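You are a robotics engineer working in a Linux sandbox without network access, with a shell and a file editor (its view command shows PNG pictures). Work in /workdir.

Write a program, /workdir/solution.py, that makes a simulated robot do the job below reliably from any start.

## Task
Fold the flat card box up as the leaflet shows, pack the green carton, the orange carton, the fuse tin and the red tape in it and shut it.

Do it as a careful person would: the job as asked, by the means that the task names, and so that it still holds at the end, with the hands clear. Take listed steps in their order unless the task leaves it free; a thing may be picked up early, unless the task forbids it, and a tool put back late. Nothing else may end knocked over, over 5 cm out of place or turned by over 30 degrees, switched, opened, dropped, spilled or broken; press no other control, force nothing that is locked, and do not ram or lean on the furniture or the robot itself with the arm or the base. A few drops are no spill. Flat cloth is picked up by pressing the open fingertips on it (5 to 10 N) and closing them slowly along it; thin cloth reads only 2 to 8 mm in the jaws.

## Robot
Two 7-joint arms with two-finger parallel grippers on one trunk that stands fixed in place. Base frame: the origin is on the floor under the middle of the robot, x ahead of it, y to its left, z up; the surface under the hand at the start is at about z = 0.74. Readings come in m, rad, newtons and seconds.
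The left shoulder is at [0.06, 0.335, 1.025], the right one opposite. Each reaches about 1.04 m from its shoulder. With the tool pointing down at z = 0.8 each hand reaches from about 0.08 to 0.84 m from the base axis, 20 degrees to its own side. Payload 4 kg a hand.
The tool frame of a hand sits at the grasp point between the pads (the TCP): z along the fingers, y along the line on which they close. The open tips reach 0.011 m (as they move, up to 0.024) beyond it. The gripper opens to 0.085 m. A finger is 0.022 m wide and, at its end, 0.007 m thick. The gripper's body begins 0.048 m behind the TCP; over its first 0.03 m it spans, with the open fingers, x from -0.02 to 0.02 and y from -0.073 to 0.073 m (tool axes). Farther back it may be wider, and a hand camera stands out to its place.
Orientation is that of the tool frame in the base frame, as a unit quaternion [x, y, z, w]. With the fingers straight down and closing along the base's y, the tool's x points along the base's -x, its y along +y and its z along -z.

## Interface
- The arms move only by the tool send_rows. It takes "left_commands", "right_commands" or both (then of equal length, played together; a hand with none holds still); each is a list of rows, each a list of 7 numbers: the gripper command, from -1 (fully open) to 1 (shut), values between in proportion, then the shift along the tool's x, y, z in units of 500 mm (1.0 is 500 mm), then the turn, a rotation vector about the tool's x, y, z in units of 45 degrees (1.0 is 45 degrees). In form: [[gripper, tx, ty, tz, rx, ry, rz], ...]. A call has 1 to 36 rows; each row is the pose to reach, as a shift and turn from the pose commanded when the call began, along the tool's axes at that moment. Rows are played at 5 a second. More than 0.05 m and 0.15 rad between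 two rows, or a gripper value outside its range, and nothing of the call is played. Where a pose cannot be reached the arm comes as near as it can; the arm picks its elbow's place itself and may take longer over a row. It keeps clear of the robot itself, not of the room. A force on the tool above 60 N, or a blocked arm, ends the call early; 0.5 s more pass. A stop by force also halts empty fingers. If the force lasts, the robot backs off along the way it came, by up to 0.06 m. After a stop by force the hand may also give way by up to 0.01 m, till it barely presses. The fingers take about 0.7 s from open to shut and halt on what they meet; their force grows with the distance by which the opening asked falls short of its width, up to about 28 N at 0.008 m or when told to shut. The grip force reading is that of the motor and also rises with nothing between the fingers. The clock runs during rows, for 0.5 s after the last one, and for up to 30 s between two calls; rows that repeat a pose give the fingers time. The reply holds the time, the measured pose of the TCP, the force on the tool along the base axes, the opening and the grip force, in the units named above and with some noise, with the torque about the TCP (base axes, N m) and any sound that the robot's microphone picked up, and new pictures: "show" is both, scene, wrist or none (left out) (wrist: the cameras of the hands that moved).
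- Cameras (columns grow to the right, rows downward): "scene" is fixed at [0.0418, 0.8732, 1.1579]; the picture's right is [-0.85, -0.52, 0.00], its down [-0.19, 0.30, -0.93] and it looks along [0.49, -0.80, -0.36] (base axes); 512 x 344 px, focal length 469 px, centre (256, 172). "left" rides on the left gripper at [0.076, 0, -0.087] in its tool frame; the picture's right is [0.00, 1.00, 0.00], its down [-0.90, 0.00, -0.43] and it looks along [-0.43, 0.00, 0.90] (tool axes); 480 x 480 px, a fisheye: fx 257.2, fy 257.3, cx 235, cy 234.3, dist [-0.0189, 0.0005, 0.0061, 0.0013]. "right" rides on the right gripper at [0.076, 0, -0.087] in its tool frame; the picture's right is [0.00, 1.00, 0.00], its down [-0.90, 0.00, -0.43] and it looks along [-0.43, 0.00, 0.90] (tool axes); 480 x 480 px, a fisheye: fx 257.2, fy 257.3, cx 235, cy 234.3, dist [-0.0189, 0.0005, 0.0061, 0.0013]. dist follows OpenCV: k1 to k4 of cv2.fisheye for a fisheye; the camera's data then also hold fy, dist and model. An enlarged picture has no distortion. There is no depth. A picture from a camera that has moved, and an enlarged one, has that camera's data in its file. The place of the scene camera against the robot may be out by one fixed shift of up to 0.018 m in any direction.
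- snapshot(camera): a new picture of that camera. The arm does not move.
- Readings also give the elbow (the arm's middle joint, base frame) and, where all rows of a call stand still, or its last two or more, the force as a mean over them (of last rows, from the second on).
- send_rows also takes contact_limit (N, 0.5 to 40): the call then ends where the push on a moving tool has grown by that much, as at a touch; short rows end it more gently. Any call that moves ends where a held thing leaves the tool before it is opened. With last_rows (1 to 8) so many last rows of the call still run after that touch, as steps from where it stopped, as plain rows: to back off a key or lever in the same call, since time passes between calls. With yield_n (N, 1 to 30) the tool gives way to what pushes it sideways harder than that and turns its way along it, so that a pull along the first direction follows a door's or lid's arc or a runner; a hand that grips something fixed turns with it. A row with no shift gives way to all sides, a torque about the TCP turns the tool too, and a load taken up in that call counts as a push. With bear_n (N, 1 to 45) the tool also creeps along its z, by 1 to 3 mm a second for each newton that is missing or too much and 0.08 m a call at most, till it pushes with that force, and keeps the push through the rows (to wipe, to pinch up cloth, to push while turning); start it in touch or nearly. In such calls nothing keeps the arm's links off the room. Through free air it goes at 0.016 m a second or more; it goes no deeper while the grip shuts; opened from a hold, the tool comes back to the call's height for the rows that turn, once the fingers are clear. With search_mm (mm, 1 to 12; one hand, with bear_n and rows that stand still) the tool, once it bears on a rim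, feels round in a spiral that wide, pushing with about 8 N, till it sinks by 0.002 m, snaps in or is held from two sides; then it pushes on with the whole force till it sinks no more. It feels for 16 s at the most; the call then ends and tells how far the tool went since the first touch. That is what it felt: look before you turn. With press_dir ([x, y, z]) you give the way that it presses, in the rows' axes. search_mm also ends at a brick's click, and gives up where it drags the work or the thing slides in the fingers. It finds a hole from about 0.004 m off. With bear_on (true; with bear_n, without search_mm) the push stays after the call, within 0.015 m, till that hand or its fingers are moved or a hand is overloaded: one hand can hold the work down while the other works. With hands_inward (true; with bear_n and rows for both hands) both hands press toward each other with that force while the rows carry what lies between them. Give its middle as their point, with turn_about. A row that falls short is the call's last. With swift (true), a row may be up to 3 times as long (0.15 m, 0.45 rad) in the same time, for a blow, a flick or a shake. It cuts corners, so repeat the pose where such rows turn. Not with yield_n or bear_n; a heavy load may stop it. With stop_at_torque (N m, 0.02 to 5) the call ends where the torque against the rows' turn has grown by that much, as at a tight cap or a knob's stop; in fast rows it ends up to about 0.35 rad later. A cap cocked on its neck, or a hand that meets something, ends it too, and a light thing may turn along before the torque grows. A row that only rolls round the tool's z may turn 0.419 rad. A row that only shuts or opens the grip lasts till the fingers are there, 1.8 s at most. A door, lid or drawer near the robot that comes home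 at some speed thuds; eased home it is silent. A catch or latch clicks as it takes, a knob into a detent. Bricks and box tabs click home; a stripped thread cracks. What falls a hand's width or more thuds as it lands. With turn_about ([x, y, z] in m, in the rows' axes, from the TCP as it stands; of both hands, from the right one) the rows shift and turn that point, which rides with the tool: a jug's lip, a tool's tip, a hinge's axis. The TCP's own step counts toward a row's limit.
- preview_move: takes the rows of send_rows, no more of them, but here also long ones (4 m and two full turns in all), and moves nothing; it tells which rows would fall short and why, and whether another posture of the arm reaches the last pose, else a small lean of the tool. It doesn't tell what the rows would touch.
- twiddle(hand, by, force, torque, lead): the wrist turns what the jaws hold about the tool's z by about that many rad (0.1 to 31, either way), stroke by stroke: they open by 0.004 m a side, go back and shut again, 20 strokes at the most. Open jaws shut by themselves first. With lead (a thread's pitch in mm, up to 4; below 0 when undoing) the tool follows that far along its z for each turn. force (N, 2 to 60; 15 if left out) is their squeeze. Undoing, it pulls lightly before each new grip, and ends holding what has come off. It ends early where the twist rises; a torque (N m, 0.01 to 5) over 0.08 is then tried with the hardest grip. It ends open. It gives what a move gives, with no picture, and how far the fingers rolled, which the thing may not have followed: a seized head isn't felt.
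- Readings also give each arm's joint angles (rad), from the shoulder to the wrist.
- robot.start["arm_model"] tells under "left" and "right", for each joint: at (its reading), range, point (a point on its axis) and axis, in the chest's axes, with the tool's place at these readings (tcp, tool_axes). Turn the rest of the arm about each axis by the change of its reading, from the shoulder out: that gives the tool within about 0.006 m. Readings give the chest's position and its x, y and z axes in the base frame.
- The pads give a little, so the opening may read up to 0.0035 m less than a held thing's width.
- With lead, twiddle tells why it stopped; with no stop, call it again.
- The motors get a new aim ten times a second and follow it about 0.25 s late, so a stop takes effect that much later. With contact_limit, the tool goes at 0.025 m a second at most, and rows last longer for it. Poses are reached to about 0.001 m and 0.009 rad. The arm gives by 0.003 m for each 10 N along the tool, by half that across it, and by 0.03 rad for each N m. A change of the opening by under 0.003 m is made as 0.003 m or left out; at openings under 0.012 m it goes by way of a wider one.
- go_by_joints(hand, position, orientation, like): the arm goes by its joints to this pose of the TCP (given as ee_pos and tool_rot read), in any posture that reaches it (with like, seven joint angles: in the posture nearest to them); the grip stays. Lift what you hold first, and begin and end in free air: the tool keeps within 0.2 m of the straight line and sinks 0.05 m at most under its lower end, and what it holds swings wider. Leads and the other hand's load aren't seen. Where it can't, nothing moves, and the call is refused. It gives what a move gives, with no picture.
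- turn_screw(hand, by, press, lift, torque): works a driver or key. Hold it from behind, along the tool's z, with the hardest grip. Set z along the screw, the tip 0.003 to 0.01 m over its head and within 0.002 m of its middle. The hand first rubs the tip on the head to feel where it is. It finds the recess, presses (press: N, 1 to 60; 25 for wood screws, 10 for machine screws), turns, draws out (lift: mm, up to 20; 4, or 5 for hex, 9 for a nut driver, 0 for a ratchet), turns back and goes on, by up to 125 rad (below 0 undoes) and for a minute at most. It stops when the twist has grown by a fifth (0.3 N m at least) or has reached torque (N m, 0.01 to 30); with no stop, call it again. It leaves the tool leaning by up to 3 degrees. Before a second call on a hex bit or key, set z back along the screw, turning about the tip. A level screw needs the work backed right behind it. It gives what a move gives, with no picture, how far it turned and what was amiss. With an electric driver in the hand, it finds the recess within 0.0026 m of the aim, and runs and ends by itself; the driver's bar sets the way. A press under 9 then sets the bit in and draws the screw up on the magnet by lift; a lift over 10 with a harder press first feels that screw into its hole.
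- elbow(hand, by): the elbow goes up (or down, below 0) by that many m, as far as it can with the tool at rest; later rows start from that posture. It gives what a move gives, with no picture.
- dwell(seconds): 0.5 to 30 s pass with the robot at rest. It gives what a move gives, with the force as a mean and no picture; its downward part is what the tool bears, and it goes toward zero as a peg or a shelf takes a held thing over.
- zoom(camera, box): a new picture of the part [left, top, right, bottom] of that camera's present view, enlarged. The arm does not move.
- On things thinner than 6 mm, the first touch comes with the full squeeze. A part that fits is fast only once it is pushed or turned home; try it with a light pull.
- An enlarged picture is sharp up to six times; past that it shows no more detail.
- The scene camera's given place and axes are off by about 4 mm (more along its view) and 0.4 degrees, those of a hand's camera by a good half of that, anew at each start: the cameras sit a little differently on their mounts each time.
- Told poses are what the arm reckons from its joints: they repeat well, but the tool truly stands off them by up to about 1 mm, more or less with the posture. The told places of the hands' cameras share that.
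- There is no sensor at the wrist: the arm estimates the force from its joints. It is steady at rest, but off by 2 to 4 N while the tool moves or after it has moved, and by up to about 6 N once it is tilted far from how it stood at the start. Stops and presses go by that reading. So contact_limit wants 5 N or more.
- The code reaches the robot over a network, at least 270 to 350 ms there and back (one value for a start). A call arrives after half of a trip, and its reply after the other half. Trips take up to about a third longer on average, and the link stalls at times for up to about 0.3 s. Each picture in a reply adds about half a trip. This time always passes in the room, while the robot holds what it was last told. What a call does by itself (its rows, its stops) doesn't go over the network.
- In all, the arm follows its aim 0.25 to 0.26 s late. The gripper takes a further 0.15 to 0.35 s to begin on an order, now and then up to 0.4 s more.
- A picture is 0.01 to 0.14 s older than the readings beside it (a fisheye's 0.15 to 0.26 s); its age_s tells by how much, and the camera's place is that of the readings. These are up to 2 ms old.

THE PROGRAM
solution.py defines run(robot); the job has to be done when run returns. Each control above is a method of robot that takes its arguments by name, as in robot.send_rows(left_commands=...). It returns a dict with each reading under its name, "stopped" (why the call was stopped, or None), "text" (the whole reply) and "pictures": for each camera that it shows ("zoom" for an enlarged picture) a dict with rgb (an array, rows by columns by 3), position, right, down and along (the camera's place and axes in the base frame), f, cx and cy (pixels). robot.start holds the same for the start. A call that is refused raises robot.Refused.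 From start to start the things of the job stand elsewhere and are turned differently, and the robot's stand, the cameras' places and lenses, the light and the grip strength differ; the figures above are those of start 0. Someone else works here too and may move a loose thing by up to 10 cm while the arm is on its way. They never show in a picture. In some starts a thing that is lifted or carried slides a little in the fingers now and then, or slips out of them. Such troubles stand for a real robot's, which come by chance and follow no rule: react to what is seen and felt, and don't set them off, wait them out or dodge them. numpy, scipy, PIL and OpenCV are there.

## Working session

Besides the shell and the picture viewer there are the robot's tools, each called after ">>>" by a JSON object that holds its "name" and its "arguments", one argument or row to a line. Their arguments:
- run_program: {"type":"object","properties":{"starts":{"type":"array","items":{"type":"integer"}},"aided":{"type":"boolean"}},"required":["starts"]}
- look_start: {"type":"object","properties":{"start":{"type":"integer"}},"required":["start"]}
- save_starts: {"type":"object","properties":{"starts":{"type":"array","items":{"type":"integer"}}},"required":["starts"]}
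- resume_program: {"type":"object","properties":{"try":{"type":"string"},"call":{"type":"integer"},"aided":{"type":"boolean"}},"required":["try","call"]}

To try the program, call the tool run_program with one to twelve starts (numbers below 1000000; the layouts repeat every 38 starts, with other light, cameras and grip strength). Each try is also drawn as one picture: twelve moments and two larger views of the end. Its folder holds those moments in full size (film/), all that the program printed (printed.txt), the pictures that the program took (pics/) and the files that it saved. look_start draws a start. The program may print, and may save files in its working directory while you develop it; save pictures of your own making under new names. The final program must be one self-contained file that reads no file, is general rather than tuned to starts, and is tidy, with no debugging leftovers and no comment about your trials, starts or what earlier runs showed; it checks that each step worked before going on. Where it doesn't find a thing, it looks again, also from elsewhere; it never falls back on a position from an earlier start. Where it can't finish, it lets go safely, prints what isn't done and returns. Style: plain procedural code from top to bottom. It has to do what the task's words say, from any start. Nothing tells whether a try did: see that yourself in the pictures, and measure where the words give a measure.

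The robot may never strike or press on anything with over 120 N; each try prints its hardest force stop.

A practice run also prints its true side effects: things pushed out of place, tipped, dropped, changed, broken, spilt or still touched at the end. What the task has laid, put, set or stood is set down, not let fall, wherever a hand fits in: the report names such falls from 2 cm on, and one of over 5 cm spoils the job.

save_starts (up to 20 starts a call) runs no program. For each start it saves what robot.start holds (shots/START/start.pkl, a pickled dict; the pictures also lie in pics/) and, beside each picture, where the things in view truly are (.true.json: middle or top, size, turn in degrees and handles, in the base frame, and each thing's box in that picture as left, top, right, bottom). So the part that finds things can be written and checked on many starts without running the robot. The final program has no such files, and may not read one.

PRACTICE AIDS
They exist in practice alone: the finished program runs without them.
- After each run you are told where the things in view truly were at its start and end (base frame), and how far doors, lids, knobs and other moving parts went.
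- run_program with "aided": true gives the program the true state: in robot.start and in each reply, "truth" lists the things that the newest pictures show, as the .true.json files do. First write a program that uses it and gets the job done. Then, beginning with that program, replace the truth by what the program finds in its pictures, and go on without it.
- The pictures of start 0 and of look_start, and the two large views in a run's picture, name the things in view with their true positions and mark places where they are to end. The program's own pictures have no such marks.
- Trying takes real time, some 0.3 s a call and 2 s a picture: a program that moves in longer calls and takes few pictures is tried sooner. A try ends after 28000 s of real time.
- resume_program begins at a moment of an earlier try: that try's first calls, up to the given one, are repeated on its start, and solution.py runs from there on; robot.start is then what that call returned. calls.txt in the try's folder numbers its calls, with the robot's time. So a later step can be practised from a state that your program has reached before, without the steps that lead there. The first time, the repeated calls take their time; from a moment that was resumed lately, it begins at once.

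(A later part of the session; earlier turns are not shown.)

```bash
cd /workdir && cat src/a_head.py src/b_vision.py
```

```text
"""Folds a flat card box, packs four goods in it and shuts it.

Box frame: origin on the table under the middle of the box's floor, X across the box,
Y from the front wall toward the lid, Z up. Lengths are in metres, angles in degrees.
"""
import re
from types import SimpleNamespace

import cv2
import numpy as np
from scipy.ndimage import gaussian_filter1d, map_coordinates
from scipy.spatial.transform import Rotation

HANDS = ('left', 'right')
OWN_SIDE = {'left': np.array([0., 1., 0.]), 'right': np.array([0., -1., 0.])}
UP = np.array([0., 0., 1.])
SHOULDER = {hand: np.array([0.06, 0., 1.025]) + 0.335 * side for hand, side in OWN_SIDE.items()}
WRIST = 0.334           # from the shut fingertips to the middle of the wrist
REACH = 0.7             # from the shoulder to the middle of the wrist, at the most
STROKE = 0.085          # widest opening of the jaws
WORK_X = 0.52           # how far ahead of the robot the box is folded
TABLE = 0.74
CARD = 0.0027           # thickness of the card
SQUEEZE = 0.0035        # by how much the opening asked falls short of the width of the goods


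def strip(near, far, half_near, half_far):
    return [(-half_near, near), (half_near, near), (half_far, far), (-half_far, far)]


# Panel: (panel it hangs on, way it points when flat, place of its crease along that way,
# outline in the flat blank, beginning with the crease).
PANELS = {
    'floor': (None, (0, 1), 0., strip(-0.0815, 0.0815, 0.0965, 0.0965)),
    'front wall': ('floor', (0, -1), 0.0815, strip(-0.0815, -0.1266, 0.0995, 0.0995)),
    'wall top': ('front wall', (0, -1), 0.1266, strip(-0.1266, -0.1335, 0.0955, 0.0955)),
    'inner wall': ('wall top', (0, -1), 0.1335, strip(-0.1335, -0.1768, 0.0932, 0.0908)),
    'back wall': ('floor', (0, 1), 0.0815, strip(0.0815, 0.1263, 0.0995, 0.0995)),
    'lid': ('back wall', (0, 1), 0.1263, strip(0.1263, 0.2796, 0.0925, 0.0925)),
    'lid flap': ('lid', (0, 1), 0.2796, strip(0.2796, 0.3163, 0.087, 0.076)),
}
SIDES = {'left': -1, 'right': 1}
ENDS = {'front': -1, 'back': 1}
for side, sign in SIDES.items():
    for name, parent, way, crease, outline in (
            ('side', 'floor', (sign, 0), 0.0965,
             [(0.0965, -0.0785), (0.0965, 0.0785), (0.1413, 0.0785), (0.1413, -0.0785)]),
            ('front ear', side + ' side', (0, -1), 0.0785,
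             [(0.1002, -0.0785), (0.1397, -0.0785), (0.1397, -0.1165), (0.1292, -0.1367), (0.1002, -0.1367)]),
            ('back ear', side + ' side', (0, 1), 0.0785,
             [(0.1002, 0.0785), (0.1397, 0.0785), (0.1397, 0.1105), (0.1292, 0.131), (0.1002, 0.131)]),
            ('lid wing', 'lid', (sign, 0), 0.0925,
             [(0.0925, 0.133), (0.0925, 0.273), (0.1287, 0.259), (0.1287, 0.174), (0.118, 0.152), (0.106, 0.139)])):
        PANELS[f'{side} {name}'] = (parent, way, crease, [(sign * x, y) for x, y in outline])
FLAT = dict.fromkeys(list(PANELS)[1:], 0)
LOCKED = {name: 89.5 for name in FLAT if 'side' in name or 'front' in name} | {'wall top': 92, 'inner wall': 87}
SHUT = {'back wall': 87, 'lid': 93, 'lid flap': 90}

# For each of the goods: its size, its place in the box, its hue less that of the table's wood,
# and the saturation from which that hue counts.
GOODS = {
    'green carton': {'size': (0.066, 0.038, 0.028), 'place': (-0.041, 0.032), 'hue': (35, 150), 'vivid': 0.1},
    'orange carton': {'size': (0.06, 0.04, 0.024), 'place': (0.041, 0.032), 'hue': (-18, -4), 'vivid': 0.2},
    'fuse tin': {'size': (0.045, 0.045, 0.02), 'place': (-0.04, -0.029), 'hue': (165, 220), 'vivid': 0.18},
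    'red tape': {'size': (0.052, 0.052, 0.019), 'place': (0.038, -0.029), 'hue': (-42, -17), 'vivid': 0.25},
}

S = SimpleNamespace()   # the robot, its last reply, and what is known about the box


class Failed(Exception):
    """A step that could not be done."""


def require(condition, trouble):
    if not condition:
        raise Failed(trouble)


# ---------------------------------------------------------------- geometry

def unit(v):
    return np.asarray(v, float) / np.linalg.norm(v)


def turn(axis, angle):
    return Rotation.from_rotvec(unit(axis) * np.radians(angle)).as_matrix()


def cos(angle):
    return np.cos(np.radians(angle))


def sin(angle):
    return np.sin(np.radians(angle))


def level(angle):
    return np.array([cos(angle), sin(angle), 0.])


def rising(way, angle):
    """The level direction `way`, raised by `angle`."""
    return way * cos(angle) + UP * sin(angle)


def box_way(x, y, z=0.):
    """A direction of the box frame in the base frame."""
    return turn(UP, S.box['yaw']) @ (x, y, z)


def box_point(x, y, z=0.):
    """A point of the box frame in the base frame."""
    return np.array([S.box['x'], S.box['y'], TABLE]) + box_way(x, y, z)


def panel_frames(box):
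    """For each panel, the rotation and shift that take the flat blank to where the panel is."""
    frames = {}
    for name, (parent, (x, y), crease, _) in PANELS.items():
        if parent is None:
            frames[name] = turn(UP, box['yaw']), np.array([box['x'], box['y'], TABLE + CARD / 2])
        elif box[name] == 0:
            frames[name] = frames[parent]
        else:
            rotation, shift = frames[parent]
            fold, hinge = turn((y, -x, 0), box[name]), np.array([x, y, 0]) * crease
            frames[name] = rotation @ fold, shift + rotation @ (hinge - fold @ hinge)
    return frames


# ---------------------------------------------------------------- pictures

def project(view, points):
    """Pixels at which a hand camera shows points of the base frame."""
    p = (points - view.position) @ view.axes
    radius = np.hypot(p[..., 0], p[..., 1]) + 1e-9
    angle = np.minimum(np.arctan2(radius, p[..., 2]), 1.5)
    bent = angle * np.polyval([*view.dist[::-1], 1], angle ** 2)
    return view.centre + view.focus * p[..., :2] * (bent / radius)[..., None]


def sample(image, pixels):
    return map_coordinates(image, [pixels[..., 1], pixels[..., 0]], order=1)


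def mount(view, error):
    """Places a view's camera, given the error of its mount (shift in mm, turn in degrees)."""
    view.position = view.told_position + view.told_axes @ error[:3] / 1000
    view.axes = view.told_axes @ Rotation.from_rotvec(np.radians(error[3:])).as_matrix()


def make_view(hand, picture):
    """A hand camera's picture, with its brightness and paleness and where they can be used."""
    rgb = cv2.GaussianBlur(picture['rgb'].astype(np.float32), (0, 0), 0.7) + 8
    view = SimpleNamespace(
        hand=hand, rgb=rgb, dist=np.array(picture['dist']), told_position=np.array(picture['position']),
        told_axes=np.column_stack([picture['right'], picture['down'], picture['along']]),
        centre=np.array([picture['cx'], picture['cy']]), focus=np.array([picture['f'], picture['fy']]),
        layers=[np.log(rgb[..., 1]), 1.6 * np.log(rgb[..., 2] / rgb[..., 0])])
    mount(view, S.mount_error[hand])
    dark = (rgb.max(axis=2) < 0.3 * np.percentile(rgb[..., 0], 75)).astype(np.uint8)
    dark = cv2.dilate(cv2.morphologyEx(dark, cv2.MORPH_OPEN, np.ones((7, 7))), np.ones((9, 9)))
    dark[:4] = dark[-4:] = dark[:, :4] = dark[:, -4:] = 1
    view.clear = 1 - dark.astype(np.float32)
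    return view


def cut_edges():
    """Cuts the panels' outlines into short pieces: panel, both ends, outward normal, whether on a crease."""
    pieces = []
    for name, (parent, _, _, outline) in PANELS.items():
        corners = np.array([(x, y, 0) for x, y in outline])
        for k, (a, b) in enumerate(zip(corners, np.roll(corners, -1, axis=0))):
            outward = unit(np.cross(b - a, UP))
            outward *= np.sign(outward @ (a - corners.mean(axis=0)))
            ends = np.linspace(a, b, round(np.linalg.norm(b - a) / 0.014) + 1)
            for start, end in zip(ends, ends[1:]):
                beyond = tuple(((start + end) / 2 + outward * 0.0003)[:2] * 1000)
                joined = any(cv2.pointPolygonTest(np.float32(other[3]) * 1000, beyond, False) > 0
                             for other in PANELS.values())
                on_crease = k == 0 and parent is not None
                if on_crease or not joined:
                    pieces.append((name, (start, end), outward, on_crease))
    panel, ends, outward, on_crease = map(np.array, zip(*pieces))
    return SimpleNamespace(panel=panel, ends=ends, outward=outward, on_crease=on_crease,
                           index=np.array([list(PANELS).index(name) for name in panel]),
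                           parent=np.array([list(PANELS).index(PANELS[name][0] or name) for name in panel]))


EDGES = cut_edges()


def edge_lines(box, eye, frames=None):
    """The ends of the edge pieces in the base frame, on the line that an eye sees of each."""
    rotations, shifts = map(np.array, zip(*(frames or panel_frames(box)).values()))
    rotation, parent_normal = rotations[EDGES.index], rotations[EDGES.parent, :, 2]
    ends = np.einsum('nij,nkj->nki', rotation, EDGES.ends) + shifts[EDGES.index, None]
    normal, outward = rotation[:, :, 2], np.einsum('nij,nj->ni', rotation, EDGES.outward)
    sees_face, sees_parent, sees_cut = (np.sum((eye - ends[:, 0]) * way, axis=1, keepdims=True) > 0
                                        for way in (normal, parent_normal, outward))
    at_crease = (normal + parent_normal) * np.where(sees_face & sees_parent, 1, -0.7)
    at_cut = normal * np.where(sees_cut, 0, 2 * sees_face - 1)
    return ends + np.where(EDGES.on_crease[:, None], at_crease, at_cut)[:, None] * CARD / 2


def sharp_edges(box):
    """Which edge pieces stand out: the cut ones and those on a folded crease."""
    return ~EDGES.on_crease | np.array([abs(box.get(name, 0)) > 30 for name in PANELS])[EDGES.index]


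def visible_edges(box, view):
    """The edge pieces in a picture: their ends in pixels and which of them nothing hides."""
    frames = panel_frames(box)
    ends = edge_lines(box, view.position, frames)
    pixels = project(view, ends)
    seen = sharp_edges(box) & (sample(view.clear, pixels).min(axis=1) > 0.9)
    seen &= np.linalg.norm(pixels[:, 1] - pixels[:, 0], axis=1) > 3
    for name, (rotation, shift) in frames.items():
        eye, points = (view.position - shift) @ rotation, (ends.mean(axis=1) - shift) @ rotation
        behind = seen & (points[:, 2] * np.sign(eye[2]) < -CARD * 0.7)
        if behind.any():
            hit = (eye + (points[behind] - eye) * (eye[2] / (eye[2] - points[behind, 2]))[:, None])[:, :2]
            corners = np.array(PANELS[name][3])
            along, to_hit = np.roll(corners, -1, axis=0) - corners, hit[:, None] - corners
            hand_side = np.sign(along[:, 0] * to_hit[..., 1] - along[:, 1] * to_hit[..., 0])
            seen[behind] = abs(hand_side.sum(axis=1)) < len(corners)
    return pixels, seen


def contrast(view, ends, offsets):
    """How sharply a picture changes across edge pieces, at offsets (pixels) along their normals."""
    along = ends[:, 1] - ends[:, 0]
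    normal = along[:, ::-1] * (1, -1) / np.linalg.norm(along, axis=1)[:, None]
    spots = ends[:, :1] + along[:, None] * np.linspace(0.1, 0.9, 5)[:, None]
    spots = spots[:, :, None] + normal[:, None, None] * np.asarray(offsets)[:, None]
    step = normal[:, None, None]
    change = sum((sample(layer, spots + step) - sample(layer, spots - step)) ** 2 for layer in view.layers)
    return np.sqrt(change).mean(axis=1), normal


def support(box, view):
    """The share of the box's edges that a picture bears out."""
    pixels, seen = visible_edges(box, view)
    found = contrast(view, pixels[seen], [-1, 0, 1])[0].max(axis=1)
    return np.clip((found - 0.08) / 0.17, 0, 1).sum() / max(len(found), 25)


def refine(box, views, angles=(), skipped=(), calibrate=False, reaches=(8, 5, 3, 2)):
    """Fits the box's place, these fold angles and, if asked, the cameras' mounts to the pictures' edges."""
    keys = ['x', 'y', 'yaw', *angles]
    scale = np.array([0.001, 0.001, 0.2] + [1.] * len(angles))
    hands = HANDS if calibrate else ()
    prior = np.array([0.02] * 3 + [0.25] * len(angles) + [0.4, 0.4, 0.4, 4, 4, 4] * len(hands))

    def apply(values):
        for k, hand in enumerate(hands):
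            S.mount_error[hand] = values[len(keys) + 6 * k:][:6]
            for view in views:
                if view.hand == hand:
                    mount(view, S.mount_error[hand])
        return {**box, **{key: box[key] + change for key, change in zip(keys, values[:len(keys)] * scale)}}

    def across(values):
        trial = apply(values)
        frames = panel_frames(trial)
        return np.concatenate([
            np.sum(project(view, edge_lines(trial, view.position, frames)[seen]).mean(axis=1) * normal, axis=1)
            for view, seen, normal in used])

    values = np.concatenate([np.zeros(len(keys)), *(S.mount_error[hand] for hand in hands)])
    for reach in reaches:
        used, shift, weight = [], [], []
        offsets = np.arange(-reach - 1, reach + 1.1, 0.25)
        for view in views:
            pixels, seen = visible_edges(apply(values), view)
            seen &= ~np.isin(EDGES.panel, skipped)
            found, normal = contrast(view, pixels[seen], offsets)
            found = gaussian_filter1d(found, 4, axis=1)
            best = np.argmax(found * np.exp(-0.3 * (offsets / reach) ** 2), axis=1)
            used.append((view, seen, normal))
            shift.append(offsets[best])
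            weight.append(np.clip((found.max(axis=1) - 0.07) / 0.15, 0, 1) * (abs(offsets[best]) <= reach))
        shift, weight, base = np.concatenate(shift), np.concatenate(weight), across(values)
        slope = np.column_stack([(across(values + 0.1 * e) - base) / 0.1 for e in np.eye(len(values))])
        change = np.zeros(len(values))
        for spread in np.geomspace(reach, 0.8, 6):
            trust = weight / (1 + ((shift - slope @ change) / spread) ** 2) ** 2
            change = np.linalg.solve(slope.T * trust @ slope + np.diag(prior ** 2),
                                     slope.T * trust @ shift - prior ** 2 * values)
        values = values + change
    return apply(values)


def plan_view(image, view, xs, ys, z):
    """A picture redrawn from straight above on the plane at height z; rows go along x, columns along y."""
    points = np.stack(np.meshgrid(xs, ys, [z], indexing='ij'), axis=-1)[:, :, 0]
    return cv2.remap(image, project(view, points).astype(np.float32), None, cv2.INTER_LINEAR)


def search(box, views, span):
    """The box's best place within `span` of where it was taken to be, turned any way."""
    cell, margin, slack = 0.004, 88, int(span / 0.004)
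    grid = np.arange(-margin - slack, margin + slack + 1) * cell
    middle = np.array([box['x'], box['y'], TABLE])
    ends = (edge_lines(box, middle + UP) - middle) @ turn(UP, box['yaw'])
    spots, along = ends.mean(axis=1), ends[:, 1] - ends[:, 0]
    storey = np.round((spots[:, 2] - CARD) / 0.011)
    useful = sharp_edges(box) & (storey < 11) & (abs(along[:, 2]) < 0.01)
    maps = {}
    for height in np.unique(storey[useful]):
        total, count = 0, 0.3
        for view in views:
            plans = [plan_view(cv2.GaussianBlur(image, (0, 0), 1.2), view, middle[0] + grid, middle[1] + grid,
                               TABLE + CARD + height * 0.011) for image in (*view.layers, view.clear)]
            clear = cv2.erode(plans.pop(), np.ones((3, 3))) > 0.99
            slopes = [np.gradient(plan) for plan in plans]
            change = [np.hypot(*(dy * cos(a) - dx * sin(a) for dx, dy in slopes)) for a in range(0, 180, 15)]
            total, count = total + np.clip(np.array(change) / 0.15, 0, 1) * clear, count + clear
        maps[height] = [cv2.GaussianBlur(m, (0, 0), 1) - cv2.GaussianBlur(m, (0, 0), 5) for m in total / count]
    best, size = (-np.inf,), 2 * slack + 1
    for yaw in range(-180, 180, 2):
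        cells = np.round(spots @ turn(UP, yaw).T / cell).astype(int) + margin
        slant = np.round((np.degrees(np.arctan2(along[:, 1], along[:, 0])) + yaw) / 15).astype(int) % 12
        score = sum(maps[z][k][i:i + size, j:j + size]
                    for z, k, (i, j, _) in zip(storey[useful], slant[useful], cells[useful]))
        best = max(best, (score.max(), yaw, *np.unravel_index(score.argmax(), score.shape)))
    return {**box, 'x': box['x'] + (best[2] - slack) * cell, 'y': box['y'] + (best[3] - slack) * cell,
            'yaw': best[1]}


def merit(box, view):
    """How well a picture bears out a state of the box; edges that would lie on one another count once."""
    pixels, seen = visible_edges(box, view)
    pixels = pixels[seen]
    marks = np.clip((contrast(view, pixels, [-1, 0, 1])[0].max(axis=1) - 0.06) / 0.14, 0, 1)
    start, along = pixels[:, 0], pixels[:, 1] - pixels[:, 0]
    apart = pixels.mean(axis=1)[:, None] - start
    share = np.clip(np.sum(apart * along, axis=2) / np.sum(along ** 2, axis=1), 0, 1)
    crowd = np.sum(np.linalg.norm(apart - share[..., None] * along, axis=2) < 2.5, axis=1)
    return np.sum((marks - 0.4) / np.maximum(crowd, 1) * np.minimum(np.linalg.norm(along, axis=1) / 12, 1))


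def states(box, name):
    """The fold angles that a panel, and those that move with it, may have after it has been worked on."""
    if name.endswith('side'):
        ears = [name.replace('side', end + ' ear') for end in ENDS]
        return [{name: a, **dict.fromkeys(ears, e)} for a in range(0, 103, 3) for e in (0, -20, -40) if a > 83 or not e]
    if name == 'front wall':
        rolled = [(0, 0, 0), (2, 12, 2), (2, 25, 2), (3, 35, 3), (4, 45, 3), (5, 54, 4), (6, 63, 4), (20, 63, 4),
                  (35, 63, 4), (45, 64, 4), (52, 66, 34), (60, 66, 50), (90, 94, 86)]
        return [dict(zip(('front wall', 'wall top', 'inner wall'), angles)) for angles in rolled]
    if name == 'back wall':
        return ([{name: a, 'lid': 0} for a in range(0, 50, 2)]
                + [{name: a, 'lid': b, 'lid flap': 90 if a + b > 165 else 52}
                   for a in (46, 54, 62, 70, 78, 87) for b in range(5, 96, 3 if a < 87 else 2)])
    return [{name: a} for a in range(int(box[name]) - 20 if 'ear' in name else 0, 112, 2)]


def fit_box(box, view, panels):
    """The box as a picture shows it, near where it was taken to be; these panels may be folded any way."""
    choices = [states(box, name) for name in panels]
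    loose = [name for choice in choices for name in choice[-1]]
    kept = {name: box[name] for name in FLAT if name not in loose}
    springy = [name for name in FLAT if box[name] != LOCKED.get(name) and name != 'back wall']
    box = refine(box, [view], [name for name in springy if abs(kept.get(name, 0)) > 10], skipped=loose)
    for _ in range(2):
        box = {**box, **kept}
        slid = [{'x': box['x'] - by * sin(box['yaw']), 'y': box['y'] + by * cos(box['yaw'])}
                for by in np.linspace(-0.009, 0.009, 13)]
        for choice in (*choices, slid):
            box = max(({**box, **state} for state in choice), key=lambda trial: merit(trial, view))
        box = refine(box, [view], [name for name in springy if abs(box[name]) > 10], reaches=(3, 2))
    return {**box, **kept}, support(box, view)


def rim(name, yaws):
    """Points round the foot of one of the goods, from its middle, and the outward normal at each, for each yaw."""
    length, width, _ = GOODS[name]['size']
    if 'carton' in name:
        outward = np.repeat(1j ** np.arange(4), 6)
        points = outward * (1 + 1j * np.tile(np.linspace(-0.85, 0.85, 6), 4))
    else:
        points = outward = np.exp(2j * np.pi * np.arange(24) / 24)
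    points = (points.real * length + 1j * points.imag * width) / 2
    turned = np.exp(1j * np.radians(yaws))[:, None]
    return [np.stack([v.real, v.imag, 0 * v.real], axis=-1) for v in (points * turned, outward * turned)]


def tint(view, name):
    """For each pixel: 1 in the colour of this one of the goods, 0 where pale as in a glare, else -1."""
    hue, vivid, light = cv2.split(cv2.cvtColor(np.maximum(view.rgb - 8, 0), cv2.COLOR_RGB2HSV))
    wood = (vivid > 0.35) & (view.clear > 0)
    low, high = GOODS[name]['hue']
    own = ((hue - np.median(hue[wood]) - low) % 360 < high - low) & (vivid > GOODS[name]['vivid'])
    light /= np.median(light[wood])
    return np.float32(np.where(own & (light > 0.25), 1, np.where((vivid < 0.27) & (light > 0.5), 0, -1)))


def likeness(view, image, name, places, gap):
    """How like one of the goods a picture (log colours and tint) is at each place (x, y, z of the foot, yaw)."""
    def look(points):
        return cv2.remap(image, project(view, points).astype(np.float32), None, cv2.INTER_LINEAR,
                         borderMode=cv2.BORDER_REPLICATE)

    def edge(line):
        change = np.linalg.norm((look(line - outward * gap) - look(line + outward * gap))[..., :3], axis=-1)
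        return change / (change + 0.3)

    foot, outward = rim(name, places[:, 3])
    foot, top = foot + places[:, None, :3], UP * GOODS[name]['size'][2]
    outline = foot + top * (np.sum((view.position - foot) * outward, axis=-1, keepdims=True) < 0)
    colour = look(foot + top - outward * 0.005)[..., 3] - np.maximum(look(outline + outward * 2 * gap)[..., 3], 0)
    return np.mean(0.5 * edge(foot + top) + 0.5 * edge(outline) + 0.3 * colour, axis=1)


def spot_good(view, name):
    """Where a picture shows one of the goods best. The best places are scattered anew, ever more finely."""
    height, colour, random = GOODS[name]['size'][2], tint(view, name), np.random.default_rng(0)
    image = np.dstack([np.log(view.rgb), colour])
    xs, ys = (middle + np.arange(-0.3, 0.3, 0.005) for middle in view.position[:2])
    likely = cv2.blur(plan_view(colour + 1, view, xs, ys, TABLE + 0.007 + height), (6, 6))
    i, j = np.nonzero(likely >= min(0.6, likely.max()))
    places = np.column_stack([xs[i], ys[j], np.full(len(i), TABLE + 0.007), random.uniform(0, 180, len(i))])
    for spread in np.geomspace(0.007, 0.0008, 12):
        scores = likeness(view, image, name, places, max(spread, 0.0015))
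        kept = places[np.argsort(-scores)[:int(spread * 8000)]]
        places = np.repeat(kept, 600 // len(kept), axis=0)
        change = random.normal(size=places.shape) * spread * (0.5, 0.5, 1, 700 + 4e5 * spread)
        change[:, 2] = np.clip(places[:, 2] + change[:, 2], TABLE, TABLE + 0.012) - places[:, 2]
        sight = (places[:, :2] - view.position[:2]) / (places[:, 2:3] + height - view.position[2])
        change[:, :2] += sight * change[:, 2:3]
        places = np.vstack([kept, places + change])
    return SimpleNamespace(score=scores.max(), foot=kept[0, :3], yaw=kept[0, 3])


def spot_goods(view):
    """The goods that a picture shows. Where two seem to lie in one place, the better match has it."""
    seen = {}
    for name, good in sorted(((name, spot_good(view, name)) for name in GOODS), key=lambda item: -item[1].score):
        if good.score > 0.5 and all(np.linalg.norm(good.foot - taken.foot) > 0.03 for taken in seen.values()):
            seen[name] = good
    return seen
```

```bash
cd /workdir && cat src/d_motion.py
```

```text
# ---------------------------------------------------------------- motion

def measured(hand):
    return np.array(S.reply[hand + '_ee_pos']), Rotation.from_quat(S.reply[hand + '_tool_rot']).as_matrix()


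def other(hand):
    return HANDS[hand == 'left']


def lean(toward, angle, camera_way):
    """Tool axes with the fingers down, the wrist leant toward a level direction and the camera on one side."""
    z = -rising(unit(toward), 90 - angle)
    x = unit(camera_way - z * (camera_way @ z))
    return np.column_stack([x, np.cross(z, x), z])


def jaw_way(axes, toward):
    """The line on which the jaws close, pointing roughly this way."""
    return axes[:, 1] * np.sign(axes[:, 1] @ toward)


def pose(point, axes, opening=0., squeeze=False):
    """The hand's aim (TCP, axes, grip) that has the middle between the fingertips at a point."""
    beyond = np.sqrt(0.0575 ** 2 - (opening / 2 - 0.0055) ** 2) - 0.0332
    return point - axes[:, 2] * beyond, axes, 1. if squeeze else 1 - 2 * opening / STROKE


def shifted(aim, by):
    return (aim[0] + by, *aim[1:])


def within_reach(hand, points, axes):
    """These tool axes, leant toward the shoulder as far as it takes to reach the points."""
    for _ in range(25):
        spans = np.array(points) - axes[:, 2] * WRIST - SHOULDER[hand]
        longest = max(spans, key=np.linalg.norm)
        if np.linalg.norm(longest) < REACH:
            break
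        axes = turn(np.cross(longest, UP), 1) @ axes
    return axes


def blend(a, b, share):
    swing = Rotation.from_matrix(a[1].T @ b[1]).as_rotvec()
    return a[0] + (b[0] - a[0]) * share, a[1] @ Rotation.from_rotvec(swing * share).as_matrix(), b[2]


def row_for(start, aim):
    swing = Rotation.from_matrix(start[1].T @ aim[1]).as_rotvec()
    return [float(v) for v in (aim[2], *(aim[0] - start[0]) @ start[1] / 0.5, *swing / (np.pi / 4))]


def move_hands(paths, step=0.04, swing=0.13, rest=0, carrying=False, **options):
    """Moves hands through lists of aims of equal length. Tells whether a touch ended the move."""
    rows, S.last_hand = [{hand: S.aim[hand] for hand in paths}], list(paths)[-1]
    for aims in zip(*paths.values()):
        start, aims = rows[-1], dict(zip(paths, aims))
        count = max(max(np.linalg.norm(aim[0] - start[hand][0]) / step,
                        Rotation.from_matrix(start[hand][1].T @ aim[1]).magnitude() / swing)
                    for hand, aim in aims.items())
        rows += [{hand: blend(start[hand], aim, share) for hand, aim in aims.items()}
                 for share in np.linspace(0, 1, int(count) + 2)[1:]]
    rows = rows[1:] + rows[-1:] * rest
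    while rows:
        commands = {hand + '_commands': [row_for(S.aim[hand], row[hand]) for row in rows[:36]] for hand in paths}
        S.reply = S.robot.send_rows(**commands, **options)
        stopped, text = S.reply['stopped'] or '', S.reply['text']
        at_row = re.search(r'row (\d+)', stopped)
        played = min(int(at_row.group(1)) if at_row else 36, len(rows))
        S.aim.update(rows[played - 1])
        rows, S.clicked = rows[played:], S.clicked or 'click' in text
        shortfalls = [float(gap) for gap in re.findall(r'short by ([\d.]+) m', text)]
        if stopped or shortfalls or 'bear_n' in options:
            for hand in paths:
                settle(hand)
        require(max(shortfalls, default=0) < 0.015, 'a pose is out of reach')
        if 'left the tool' in stopped:
            if carrying:
                raise Failed('the thing slipped out of the fingers')
        elif stopped:
            if 'contact_limit' in options:
                return True
            raise Failed(stopped)
    return False


def move(hand, *aims, **options):
    return move_hands({hand: aims}, **options)


def press(hand, newtons, rows, aside=0., **options):
    """Presses straight down from where the hand is."""
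    aim = shifted(S.aim[hand], aside)
    move(hand, aim, rest=rows, bear_n=newtons, press_dir=list(-UP @ aim[1]), **options)


def settle(hand):
    """In free air: takes the hand's measured pose as the one that its next rows start from."""
    S.aim[hand] = (*measured(hand), S.aim[hand][2])


def rise(hand, height, **options):
    gap = TABLE + height - S.aim[hand][0][2]
    if gap > 0.003:
        move(hand, shifted(S.aim[hand], UP * gap), rest=1, **options)
        settle(hand)


def heading(way):
    return np.degrees(np.arctan2(way[1], way[0]))


def roll_to(hand, aim):
    """The turn about the vertical that brings a hand to an aim and leaves its last joint far from its stops."""
    def twist(point, axes, grip):
        return heading(axes[:, 0]) - heading(point - axes[:, 2] * WRIST - SHOULDER[hand])

    joint = -OWN_SIDE[hand][1] * np.degrees(S.reply[hand + '_joint angles'][6])
    turns = np.round((joint + twist(*aim) - twist(*S.aim[hand])) / 360)
    return heading(aim[1][:, 0]) - heading(S.aim[hand][1][:, 0]) - 360 * turns


def travel(goals, height=0.13, **options):
    """Takes hands up, then across to above their goals, rolling the way that their wrists allow."""
    paths = {}
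    for hand, (point, axes, grip) in goals.items():
        rise(hand, height, **options)
        roll = roll_to(hand, (point, axes, grip))
        above = np.array([*point[:2], max(point[2], TABLE + height)])
        ways = [(blend(S.aim[hand], (above, turn(UP, -roll) @ axes, grip), share), share)
                for share in (0.25, 0.5, 0.75, 1)]
        paths[hand] = [(aim[0], turn(UP, roll * share) @ aim[1], grip) for aim, share in ways]
    move_hands(paths, rest=1, **options)
    for hand in goals:
        settle(hand)


def set_jaws(hand, opening):
    move(hand, (*S.aim[hand][:2], 1 - 2 * opening / STROKE), rest=4)


def tuck_elbow():
    """Swings the right elbow inward, since the room's wall is close on that side. The hand must be in free air."""
    joints = S.reply['right_joint angles']
    if joints[2] < 0.3:
        try:
            S.reply = S.robot.go_by_joints(
                hand='right', position=S.reply['right_ee_pos'], orientation=S.reply['right_tool_rot'],
                like=[1., 0.6, 0.9, 1.5, -0.4, 1.3, joints[6]])
        except S.robot.Refused:
            S.reply = S.robot.elbow(hand='right', by=0.2)
        settle('right')


def overhead(hand, spot, roll=None):
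    """The aim from which a hand's camera looks down on the table under a spot."""
    way = OWN_SIDE[hand] if roll is None else level(roll)
    point = spot - way * 0.035
    return pose(point, within_reach(hand, [point], lean(way, 0, way)), STROKE)


def parked(hand, y):
    """Where a hand waits while the other works at this y."""
    y = max(y + OWN_SIDE[hand][1] * 0.33, min(-0.3, y - 0.27))
    return pose(np.array([0.45, y, TABLE + 0.24]), lean(OWN_SIDE[hand], 5, OWN_SIDE[hand]), STROKE)


def hover(hand, spot, roll=None, height=0.13):
    """Takes a hand's camera over a spot; the other hand goes out of the way."""
    y = S.box['y'] if S.box else spot[1]
    travel({other(hand): parked(other(hand), y), hand: overhead(hand, spot, roll)}, height)
    tuck_elbow()


# ---------------------------------------------------------------- looking

def take_view(hand):
    return make_view(hand, S.robot.snapshot(camera=hand)['pictures'][hand])


def find_blank(views):
    """Whether these pictures show the flat blank anywhere on the table."""
    box = refine(search({**FLAT, 'x': 0.5, 'y': 0.08, 'yaw': 0}, views, 0.26), views)
    found = max(support(box, view) for view in views) > 0.5
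    S.box = box if found else None
    return found


def calibrate():
    """Looks at the blank with each camera turned four ways, to learn how the cameras sit on their mounts."""
    views = []
    for hand, y, order in (('left', max(S.box['y'], 0), 1), ('right', min(S.box['y'], 0.1), -1)):
        for roll, height in ((270, 0.2), (330, 0.12), (390, 0.2), (450, 0.12))[::order]:
            hover(hand, np.array([np.clip(S.box['x'], 0.42, 0.54), y, TABLE + height]), roll, 0.1)
            views.append(take_view(hand))
    S.box = refine(S.box, views, calibrate=True)
    return min(support(S.box, view) for view in views) > 0.6


def survey():
    """Finds the blank and the goods."""
    for spot in (None, (0.48, 0.1), (0.45, 0.25), (0.5, -0.05)):
        S.box, S.mount_error = None, {hand: np.zeros(6) for hand in HANDS}
        if spot:
            hover('left', np.array([*spot, TABLE + 0.27]))
        views = [take_view('left')] if spot else [make_view(hand, S.robot.start['pictures'][hand]) for hand in HANDS]
        if find_blank(views) and calibrate():
            break
    else:
        raise Failed('the flat box is not to be seen')
    S.goods = spot_goods(make_view('right', S.robot.start['pictures']['right']))
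    for name in GOODS:
        if name not in S.goods:
            find_good(name)
    S.goods_edge = max(good.foot[1] for good in S.goods.values()) + 0.07


def look_at_box(hand, panels=()):
    """Finds the box in a new picture, and how these panels are folded. Gives the picture, or None if it fails."""
    view = take_view(hand)
    box, sure = fit_box(S.box, view, panels)
    if sure < 0.7:
        moved, sure_moved = fit_box(search(S.box, [view], 0.2), view, panels)
        if sure_moved > max(sure + 0.1, 0.55):
            box, sure = moved, sure_moved
    if sure < 0.45:
        return None
    S.box = {**box, 'yaw': (box['yaw'] + 180) % 360 - 180}
    return view


def box_stayed(hand):
    """Takes a last look before a hand goes down, and tells whether the box is still where it was."""
    before = S.box
    require(look_at_box(hand), 'the box is not where it was')
    gap = np.hypot(S.box['x'] - before['x'], S.box['y'] - before['y']) + abs(S.box['yaw'] - before['yaw']) / 600
    if gap < 0.01:
        S.box = before
    return gap < 0.01


def inspect(hand, panels=(), y=0., height=0.13):
    """Looks at the box from above; from higher up and with the other camera if need be."""
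    for hand, height in ((hand, height), (hand, 0.25), (other(hand), 0.25)):
        hover(hand, box_point(0, y, height + 0.02), height=min(height, 0.2))
        view = look_at_box(hand, panels)
        if view:
            return view
    raise Failed('the box is not to be seen')


def look_at_goods():
    """Notes the goods that the right hand's camera shows, and gives their names."""
    seen = spot_goods(take_view('right'))
    S.goods.update(seen)
    return set(seen)


def find_good(name):
    """Looks for one of the goods from place after place."""
    y = min(S.box['y'], 0.1)
    for x, y, roll in ((0.45, y - 0.22, 360), (0.52, y - 0.03, 270), (0.4, -0.3, 420), (0.56, -0.25, 300),
                       (0.38, y, 330), (0.58, y, 390)):
        hover('right', np.array([x, y, TABLE + 0.2]), roll)
        if name in look_at_goods():
            return
    raise Failed(f'the {name} is not to be seen')
```

```bash
cd /workdir && cat src/e_fold.py
```

```text
# ---------------------------------------------------------------- folding

def hold_down(holder, x, y, against=(0, 0)):
    """One hand presses the blank onto the table, braced against the push that the other will give."""
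    side = OWN_SIDE[holder]
    axes, spot = lean(side, 25, side), box_point(x, y, CARD)
    waiting = pose(spot - side * 0.17 + UP * 0.13, lean(side, -5, -side), STROKE)
    travel({holder: pose(spot + UP * 0.11, axes), other(holder): waiting})
    require(box_stayed(holder), 'the box has moved')
    move(holder, pose(box_point(x, y, CARD + 0.006), axes))
    press(holder, 27, 7, bear_on=True)
    strain = (np.array(S.reply[holder + '_ft_force']) - 3 * box_way(*against)) * (1, 1, 0)
    press(holder, 27, 3, strain * 0.0006, bear_on=True)


def pry_up(hand, hinge, way, length, camera_way, effort):
    """Bends a flat panel up by pushing on its edge with the pad of one open finger."""
    axes = lean(way, 5, camera_way)
    pad = jaw_way(axes, way) * STROKE / 2

    def at(out, up):
        return pose(hinge + way * out + UP * up - pad, axes, STROKE)

    def pad_place():
        point, now = measured(hand)
        return point + jaw_way(now, way) * STROKE / 2 + now[:, 2] * 0.011 - hinge

    travel({hand: at(length + 0.009, 0.08)})
    move(hand, at(length + 0.009, 0.006), rest=1)
    move(hand, at(length + 0.009, -0.003), step=0.002, contact_limit=6)
    table = np.clip(pad_place()[2] - 0.0005, -0.002, 0.0003) - 0.0004 * effort
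    move(hand, at(length - 0.007, table), step=0.003, rest=3)
    bite = 0.0085 + 0.002 * effort
    radius = pad_place() @ way - bite
    move(hand, *(at(radius * cos(a), table + (radius + 0.55 * bite) * sin(a)) for a in np.linspace(0, 55, 10)),
         step=0.004, rest=1)
    move(hand, at((length + 0.004) * cos(55), (length + 0.002) * sin(55)), at(length + 0.012, length * 0.9),
         step=0.006)
    move(hand, at(length + 0.012, 0.05), rest=1)


def fold_over(hand, hinge, way, length, camera_way, tilt, top, newtons):
    """Gets the shut fingers under a raised panel and folds it past where it is to stay, as card springs back."""
    outside = hinge + way * (length + 0.012)
    axes = within_reach(hand, [outside + way * 0.007], lean(way, tilt, camera_way))
    back = jaw_way(axes, way)

    def at(point):
        return pose(point + back * 0.0065, axes)

    def on(angle):
        along, normal = rising(way, angle), rising(way, angle - 90)
        point = hinge + (UP + normal) * CARD / 2 + along * length
        point += np.interp(angle, (110, 150), (0.011, 0.005)) * (axes[:, 2] if normal @ axes[:, 2] > 0 else -along)
        point += normal * 0.013 * max(0, -back @ normal)
        return at(np.array([*point[:2], max(point[2], TABLE + 0.005)]))

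    move(hand, at(outside + UP * 0.06), rest=3)
    move(hand, at(outside + UP * 0.005), rest=1)
    move(hand, *map(on, np.linspace(18, top, 18)), step=0.01)
    if newtons:
        probe('top')
        press(hand, newtons, 20)
        probe('pressed')
        S.aim[hand] = shifted(S.aim[hand], -UP * newtons * 0.0004)
    free = 0.55 * top - 8
    move(hand, *map(on, np.linspace(top, free, 6)), shifted(on(free), UP * 0.04), step=0.015)


def fold_panel(worker, name, along, tilt, top, newtons, effort):
    """Folds up a panel that lies at the rim of the blank, working `along` its crease from the box's middle."""
    _, (x, y), crease, outline = PANELS[name]
    length = max(np.dot(outline, (x, y))) - crease
    mine = OWN_SIDE[worker][1]
    if x:
        hold_down(other(worker), -0.02 * x, along - 0.045 * mine, (-x, 0))
        hinge, camera_way = box_point(x * crease, along), box_way(0, mine)
    else:
        hold_down(other(worker), 0, crease - 0.1, (0, -y))
        hinge, camera_way = box_point(along, y * crease), box_way(1, 0)
    if S.box[name] < 30:
        pry_up(worker, hinge, box_way(x, y), length, camera_way, effort)
    fold_over(worker, hinge, box_way(x, y), length, camera_way, tilt, top, newtons)


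def side_worker():
    """The hand that can best work on a side wall, as the blank lies."""
    return 'left' if S.box['yaw'] < 8 else 'right'


def fold_side(side, effort):
    """Leaflet step 2: a side wall up."""
    worker = side_worker()
    fold_panel(worker, side + ' side', 0.025 * OWN_SIDE[worker][1], 10, 155, 24 + 6 * effort, effort)


def side_stands(side):
    inspect(side_worker(), [side + ' side'])
    return S.box[side + ' side'] > 82


def slide_box(hand, grasp, camera_way, route):
    """Pinches a standing wall at a point of the box frame and slides the box through places (x, y, yaw)."""
    def at(height, opening):
        return pose(box_point(*grasp, height), lean(box_way(*camera_way), 0, box_way(*camera_way)), opening)

    travel({hand: at(0.1, 0.04), other(hand): parked(other(hand), S.box['y'])})
    require(box_stayed(hand), 'the box has moved')
    move(hand, at(0.07, 0.04), rest=1)
    require(not move(hand, at(0.018, 0.04), step=0.01, contact_limit=10), 'the fingers met the wall from above')
    move(hand, at(0.018, 0), rest=4)
    require(S.reply[hand + '_width'] > 0.0005, 'the fingers missed the wall')
    path, here = [], np.array([S.box[key] for key in ('x', 'y', 'yaw')])
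    for place in route:
        for x, y, yaw in np.linspace(here, place, 2 + int(abs(place[2] - here[2]) / 5))[1:]:
            S.box.update(x=x, y=y, yaw=yaw)
            path.append(at(0.019, 0))
        here = place
    move(hand, *path, at(0.018, 0), step=0.015, swing=0.06, rest=1)
    set_jaws(hand, 0.04)
    inspect(hand)


def place_box():
    """Once a wall stands to hold it by, keeps the box where both hands reach it, its front toward the goods.

    With its front wall up it goes nearer to the goods, which makes room for the work on its lid.
    """
    def is_there():
        return np.hypot(S.box['x'] - WORK_X, S.box['y'] - y) < 0.02 and abs(S.box['yaw']) < 6

    standing = [side for side in SIDES if S.box[side + ' side'] > 75]
    front_up = S.box['front wall'] > 80
    y = max(S.goods_edge + 0.135, 0.04) if front_up else np.clip(S.goods_edge + 0.215, 0.09, 0.15)
    if not standing or S.box['back wall'] > 50 or is_there():
        return
    if front_up:
        slide_box('right', (0, -0.0785), (1, 0), [(WORK_X, y, 0)])
    else:
        hand, turning = side_worker(), (min(S.box['x'] - 0.02, WORK_X), max(y, S.box['y'] - 0.04))
        slide_box(hand, (SIDES[standing[0]] * 0.0965, 0), (0, OWN_SIDE[hand][1]),
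                  [(*turning, S.box['yaw']), (*turning, 0), (WORK_X, y, 0)])
    require(is_there(), 'the box is not where the hands can work on it')


def push_ear(hand, side, end, top):
    """Sweeps the shut fingers round a corner of the box, folding the ear there in.

    Only the fingertips touch at the end, low down, so that the side wall is not bent outward.
    """
    x, y = SIDES[side], ENDS[end]
    first = S.box[f'{side} {end} ear'] - 30
    outside = lean(box_way(0, y), 5, box_way(0, y))
    outside = within_reach(hand, [box_point(x * 0.15, y * 0.11)], outside)

    def on(angle):
        share = np.clip((angle - 60) / 80, 0, 1)
        axes = blend((0, outside), (0, lean(box_way(-3 * x, y), 15, box_way(0, y)), 0), share)[1]
        normal = box_way(x * cos(angle), y * sin(angle))
        clearance = abs(normal @ axes[:, 0]) * 0.011 + abs(normal @ axes[:, 1]) * (0.01 - 0.003 * share) + CARD / 2
        touch = box_point(x * (0.0965 - 0.036 * sin(angle)), y * (0.0785 + 0.036 * cos(angle)), 0.009)
        return pose(touch + normal * clearance, axes)

    travel({hand: on(first)}, 0.11)
    move(hand, on(first))
    move(hand, *map(on, np.linspace(first, top, 22)), step=0.012, rest=1)
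    probe('ear')
    move(hand, *map(on, np.linspace(top, 70, 6)), shifted(on(70), UP * 0.06), step=0.02)


def fold_ears(end, top, enough, effort):
    """Leaflet step 3: the two ears at one end in, pushed to `top` so that they stay at `enough` degrees."""
    worker = 'left' if end == 'back' else 'right'
    hold_down(other(worker), 0, -0.028 * ENDS[end])
    for side in ('right', 'left'):
        if not effort or S.box[f'{side} {end} ear'] < enough + 3:
            push_ear(worker, side, end, top + 5 * effort)


def ears_in(end, top, enough):
    ears = [f'{side} {end} ear' for side in SIDES]
    inspect('left' if end == 'back' else 'right', ears)
    return min(S.box[ear] for ear in ears) >= enough


def crease_front(effort):
    """Rolls the inner wall over with the shut fingers, so that it keeps a bend at the top of the front wall."""
    hold_down('left', 0, 0.025, (0, 0.7))
    out, across = box_way(0, -1), box_way(1, 0)
    hinge = box_point(0, -0.0815)

    def at(point, tilt):
        axes = lean(out, tilt, across)
        return pose(np.array([*point[:2], max(point[2], TABLE + 0.006)]) + jaw_way(axes, out) * 0.0065, axes)

    def on(wall, roll, radius):
        return (hinge + UP * CARD / 2 + rising(out, wall) * 0.045 + rising(out, wall + max(roll - 20, 0)) * 0.006
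                + rising(out, wall + roll) * radius + rising(out, wall + roll - 90) * CARD / 2)

    if S.box['wall top'] < 20:
        pry_up('right', box_point(0, -0.1295), out, 0.0483, across, effort)
    move('right', at(hinge + out * 0.11 + UP * 0.06, 20), rest=3)
    move('right', at(hinge + out * 0.11, 20), rest=1)
    move('right', *(at(on(8 * t, 15 + 60 * t, 0.044) - rising(out, 70) * 0.009, 20) for t in np.linspace(0, 1, 8)),
         step=0.01)
    move('right', *(at(on(8, 80 + 55 * t, 0.031), 20 - 15 * t) for t in np.linspace(0, 1, 9)), step=0.006, rest=1)
    probe('roll')
    move('right', at(on(8, 100, 0.031), 10), at(on(8, 60, 0.033), 20), at(hinge + out * 0.085 + UP * 0.06, 20),
         step=0.012)


def front_creased():
    inspect('right', ['front wall'], -0.04)
    return S.box['wall top'] > 48


def jaws_at(inward, height, tilt, opening, squeeze=False):
    """The right hand astride the front wall, with the tip of its outer pad at this place from the wall's crease."""
    axes = lean(box_way(0, -1), tilt, box_way(1, 0))
    point = box_point(0, inward - 0.0815, height) + jaw_way(axes, box_way(0, 1)) * opening / 2
    return pose(point, axes, opening, squeeze)


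def astride(height, tilt, opening, squeeze=False):
    """As jaws_at, with the outer pad against the standing front wall."""
    return jaws_at(-CARD / 2 - (0.047 - height) * sin(-tilt), height, tilt, opening, squeeze)


def roll_front():
    """Raises the front wall with one finger while the other folds the inner wall down inside it."""
    def following(angle, sink=0.):
        inward = 0.006 + 0.034 * sin(angle) + CARD / 2 * (1 + cos(angle))
        inner = 0.0463 - 0.034 * cos(angle) + CARD / 2 * sin(angle)
        outer = min(0.036, inner)
        return jaws_at(-CARD / 2, outer - sink, np.degrees(np.arctan2(inner - outer, inward)),
                       np.hypot(inward, inner - outer))

    rise('right', 0.12)
    move('right', jaws_at(-0.075, 0.1, 25, STROKE), rest=3)
    settle('right')
    require(not move('right', jaws_at(-0.065, 0.007, 25, STROKE), step=0.01, contact_limit=12),
            'the inner wall is in the way')
    move('right', jaws_at(-0.048, 0.005, 25, STROKE),
         *(jaws_at(-0.036 * cos(a), 0.036 * sin(a), 25 + a / 3.6, STROKE) for a in np.linspace(20, 90, 8)),
         step=0.006, rest=1)
    probe('up')
    move('right', *(jaws_at(0, 0.036, 50, opening) for opening in np.linspace(STROKE, 0.044, 5)), rest=2)
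    move('right', *map(following, np.linspace(125, 90, 6)))
    probe('d3')
    move('right', *(following(a, (90 - a) / 7000) for a in np.linspace(90, 55, 8)), rest=1)
    probe('d4')
    move('right', *(astride(0.022 - 0.014 * t, -7 * t, 0.037 - 0.007 * t) for t in np.linspace(0, 1, 8)), rest=1)
    probe('d5')
    move('right', astride(0.014, -7, 0.027, True), rest=4)
    probe('d6')


def pinch_front(effort):
    """Pinches the doubled wall and rocks it, which draws the inner wall's tabs into their slots."""
    for tilt, opening in ((0, 0.009), (-6, 0.011), (-14 - 2 * effort, 0.015)):
        move('right', astride(0.014, tilt, opening, True), swing=0.03, rest=2)
        probe('tilt%d' % tilt)
    move('right', astride(0.014, 0, 0.009, True), swing=0.05)
    require(S.reply['right_width'] < 0.014, 'the inner wall did not go down')
    set_jaws('right', 0.03)


def seat_front():
    """Presses the top of the rolled front wall down, which drives the tabs home."""
    axes = lean(box_way(0, -1), 0, box_way(1, 0))
    rise('right', 0.11)
    move('right', pose(box_point(0, -0.0765, 0.08), axes), rest=3)
    move('right', pose(box_point(0, -0.0765, 0.054), axes))
    press('right', 22, 10)


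def lock_front(effort):
    """Leaflet steps 4 and 5: the front wall up, rolled over the ears, and its tabs into the slots."""
    hold_down('left', 0, 0.025, (0, 0.7))
    if front_stands():
        move('right', jaws_at(-0.012, 0.09, 0, 0.036), rest=3)
        require(not move('right', jaws_at(-0.012, 0.014, 0, 0.036), step=0.01, contact_limit=10),
                'the fingers met the front wall from above')
    else:
        S.clicked = False
        roll_front()
    pinch_front(effort)
    seat_front()


def front_stands():
    return abs(S.box['front wall'] - 90) < 8 and S.box['wall top'] + S.box['inner wall'] > 170


def front_locked():
    inspect('right', ['front wall'])
    locked = front_stands() and S.clicked
    if locked:
        S.box.update(LOCKED)
    return locked


def fold_wing(side, effort):
    """Leaflet step 7: a wing of the lid in."""
    fold_panel('left', side + ' lid wing', 0.215, 10, 160, 15 + 6 * effort, effort)


def wing_in(side):
    inspect('left', [side + ' lid wing'], 0.2)
    return S.box[side + ' lid wing'] > 88


def fold_flap(effort):
    """Leaflet step 7: the lid's flap, creased only lightly so that its spring will hold the lid shut."""
    fold_panel('left', 'lid flap', 0, 20, 97, 0, effort)


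def flap_creased():
    inspect('left', ['lid flap'], 0.2)
    return S.box['lid flap'] > 35


def behind_lid(wall, lid, tilt, depth):
    """The left fingertips on the outside of the lid, `depth` from its front crease."""
    back = box_way(0, 1)
    axes, normal = lean(back, tilt, back), rising(back, wall + lid - 90)
    point = (box_point(0, 0.0815, CARD / 2) + rising(back, wall) * 0.0445 + rising(back, wall + lid) * 0.152
             - rising(back, max(wall + lid, 90 - tilt)) * depth)
    point += normal * (CARD / 2 + 0.022 * max(0, -axes[:, 0] @ normal))
    return pose(point + axes[:, 0] * 0.011, axes)


def get_behind_lid(aim):
    outside = shifted(aim, box_way(0, 0.05))
    travel({'left': outside}, 0.2)
    move('left', outside, aim)


def raise_back(effort):
    """Leaflet step 6: the back wall up. The lid is lifted by a wing, so that the fingers get under it."""
    hold_down('right', 0, -0.03)
    across, back, hinge = box_way(1, 0), box_way(0, 1), box_point(0, 0.0815, CARD / 2)

    def on_wing(angle, opening, clear=0.):
        slant, swing = turn(back, S.box['left lid wing'] - 90), turn(across, angle)
        axes = slant @ lean(back, 25, back)
        point = back * 0.14 - across * 0.0925 + slant @ UP * 0.014 - axes[:, 2] * clear
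        return pose(hinge + swing @ point, swing @ axes, opening)

    if S.box['back wall'] < 12:
        travel({'left': on_wing(0, 0.035, 0.06)})
        move('left', on_wing(0, 0.035, 0.05), on_wing(0, 0.035))
        move('left', on_wing(0, 0), rest=4)
        move('left', *(on_wing(a, 0) for a in (*np.linspace(0, 50, 10), 40, 30, 22)), step=0.015)
        move('left', on_wing(22, 0.035), rest=3)
        move('left', on_wing(22, 0.035, 0.06))
        probe('lifted')
    get_behind_lid(behind_lid(12, 0, 45, 0.025))
    move('left', *(behind_lid(a, 0, 45, 0.045 - (a - 20) / 3500) for a in np.linspace(20, 93, 22)), step=0.012, rest=1)
    probe('raised')
    move('left', *(behind_lid(a, 0, 45, 0.025) for a in np.linspace(90, 30, 8)), step=0.03)
    move('left', shifted(S.aim['left'], back * 0.05))


def back_raised():
    inspect('right', ['back wall'], 0.05, 0.2)
    return S.box['back wall'] > 24
```

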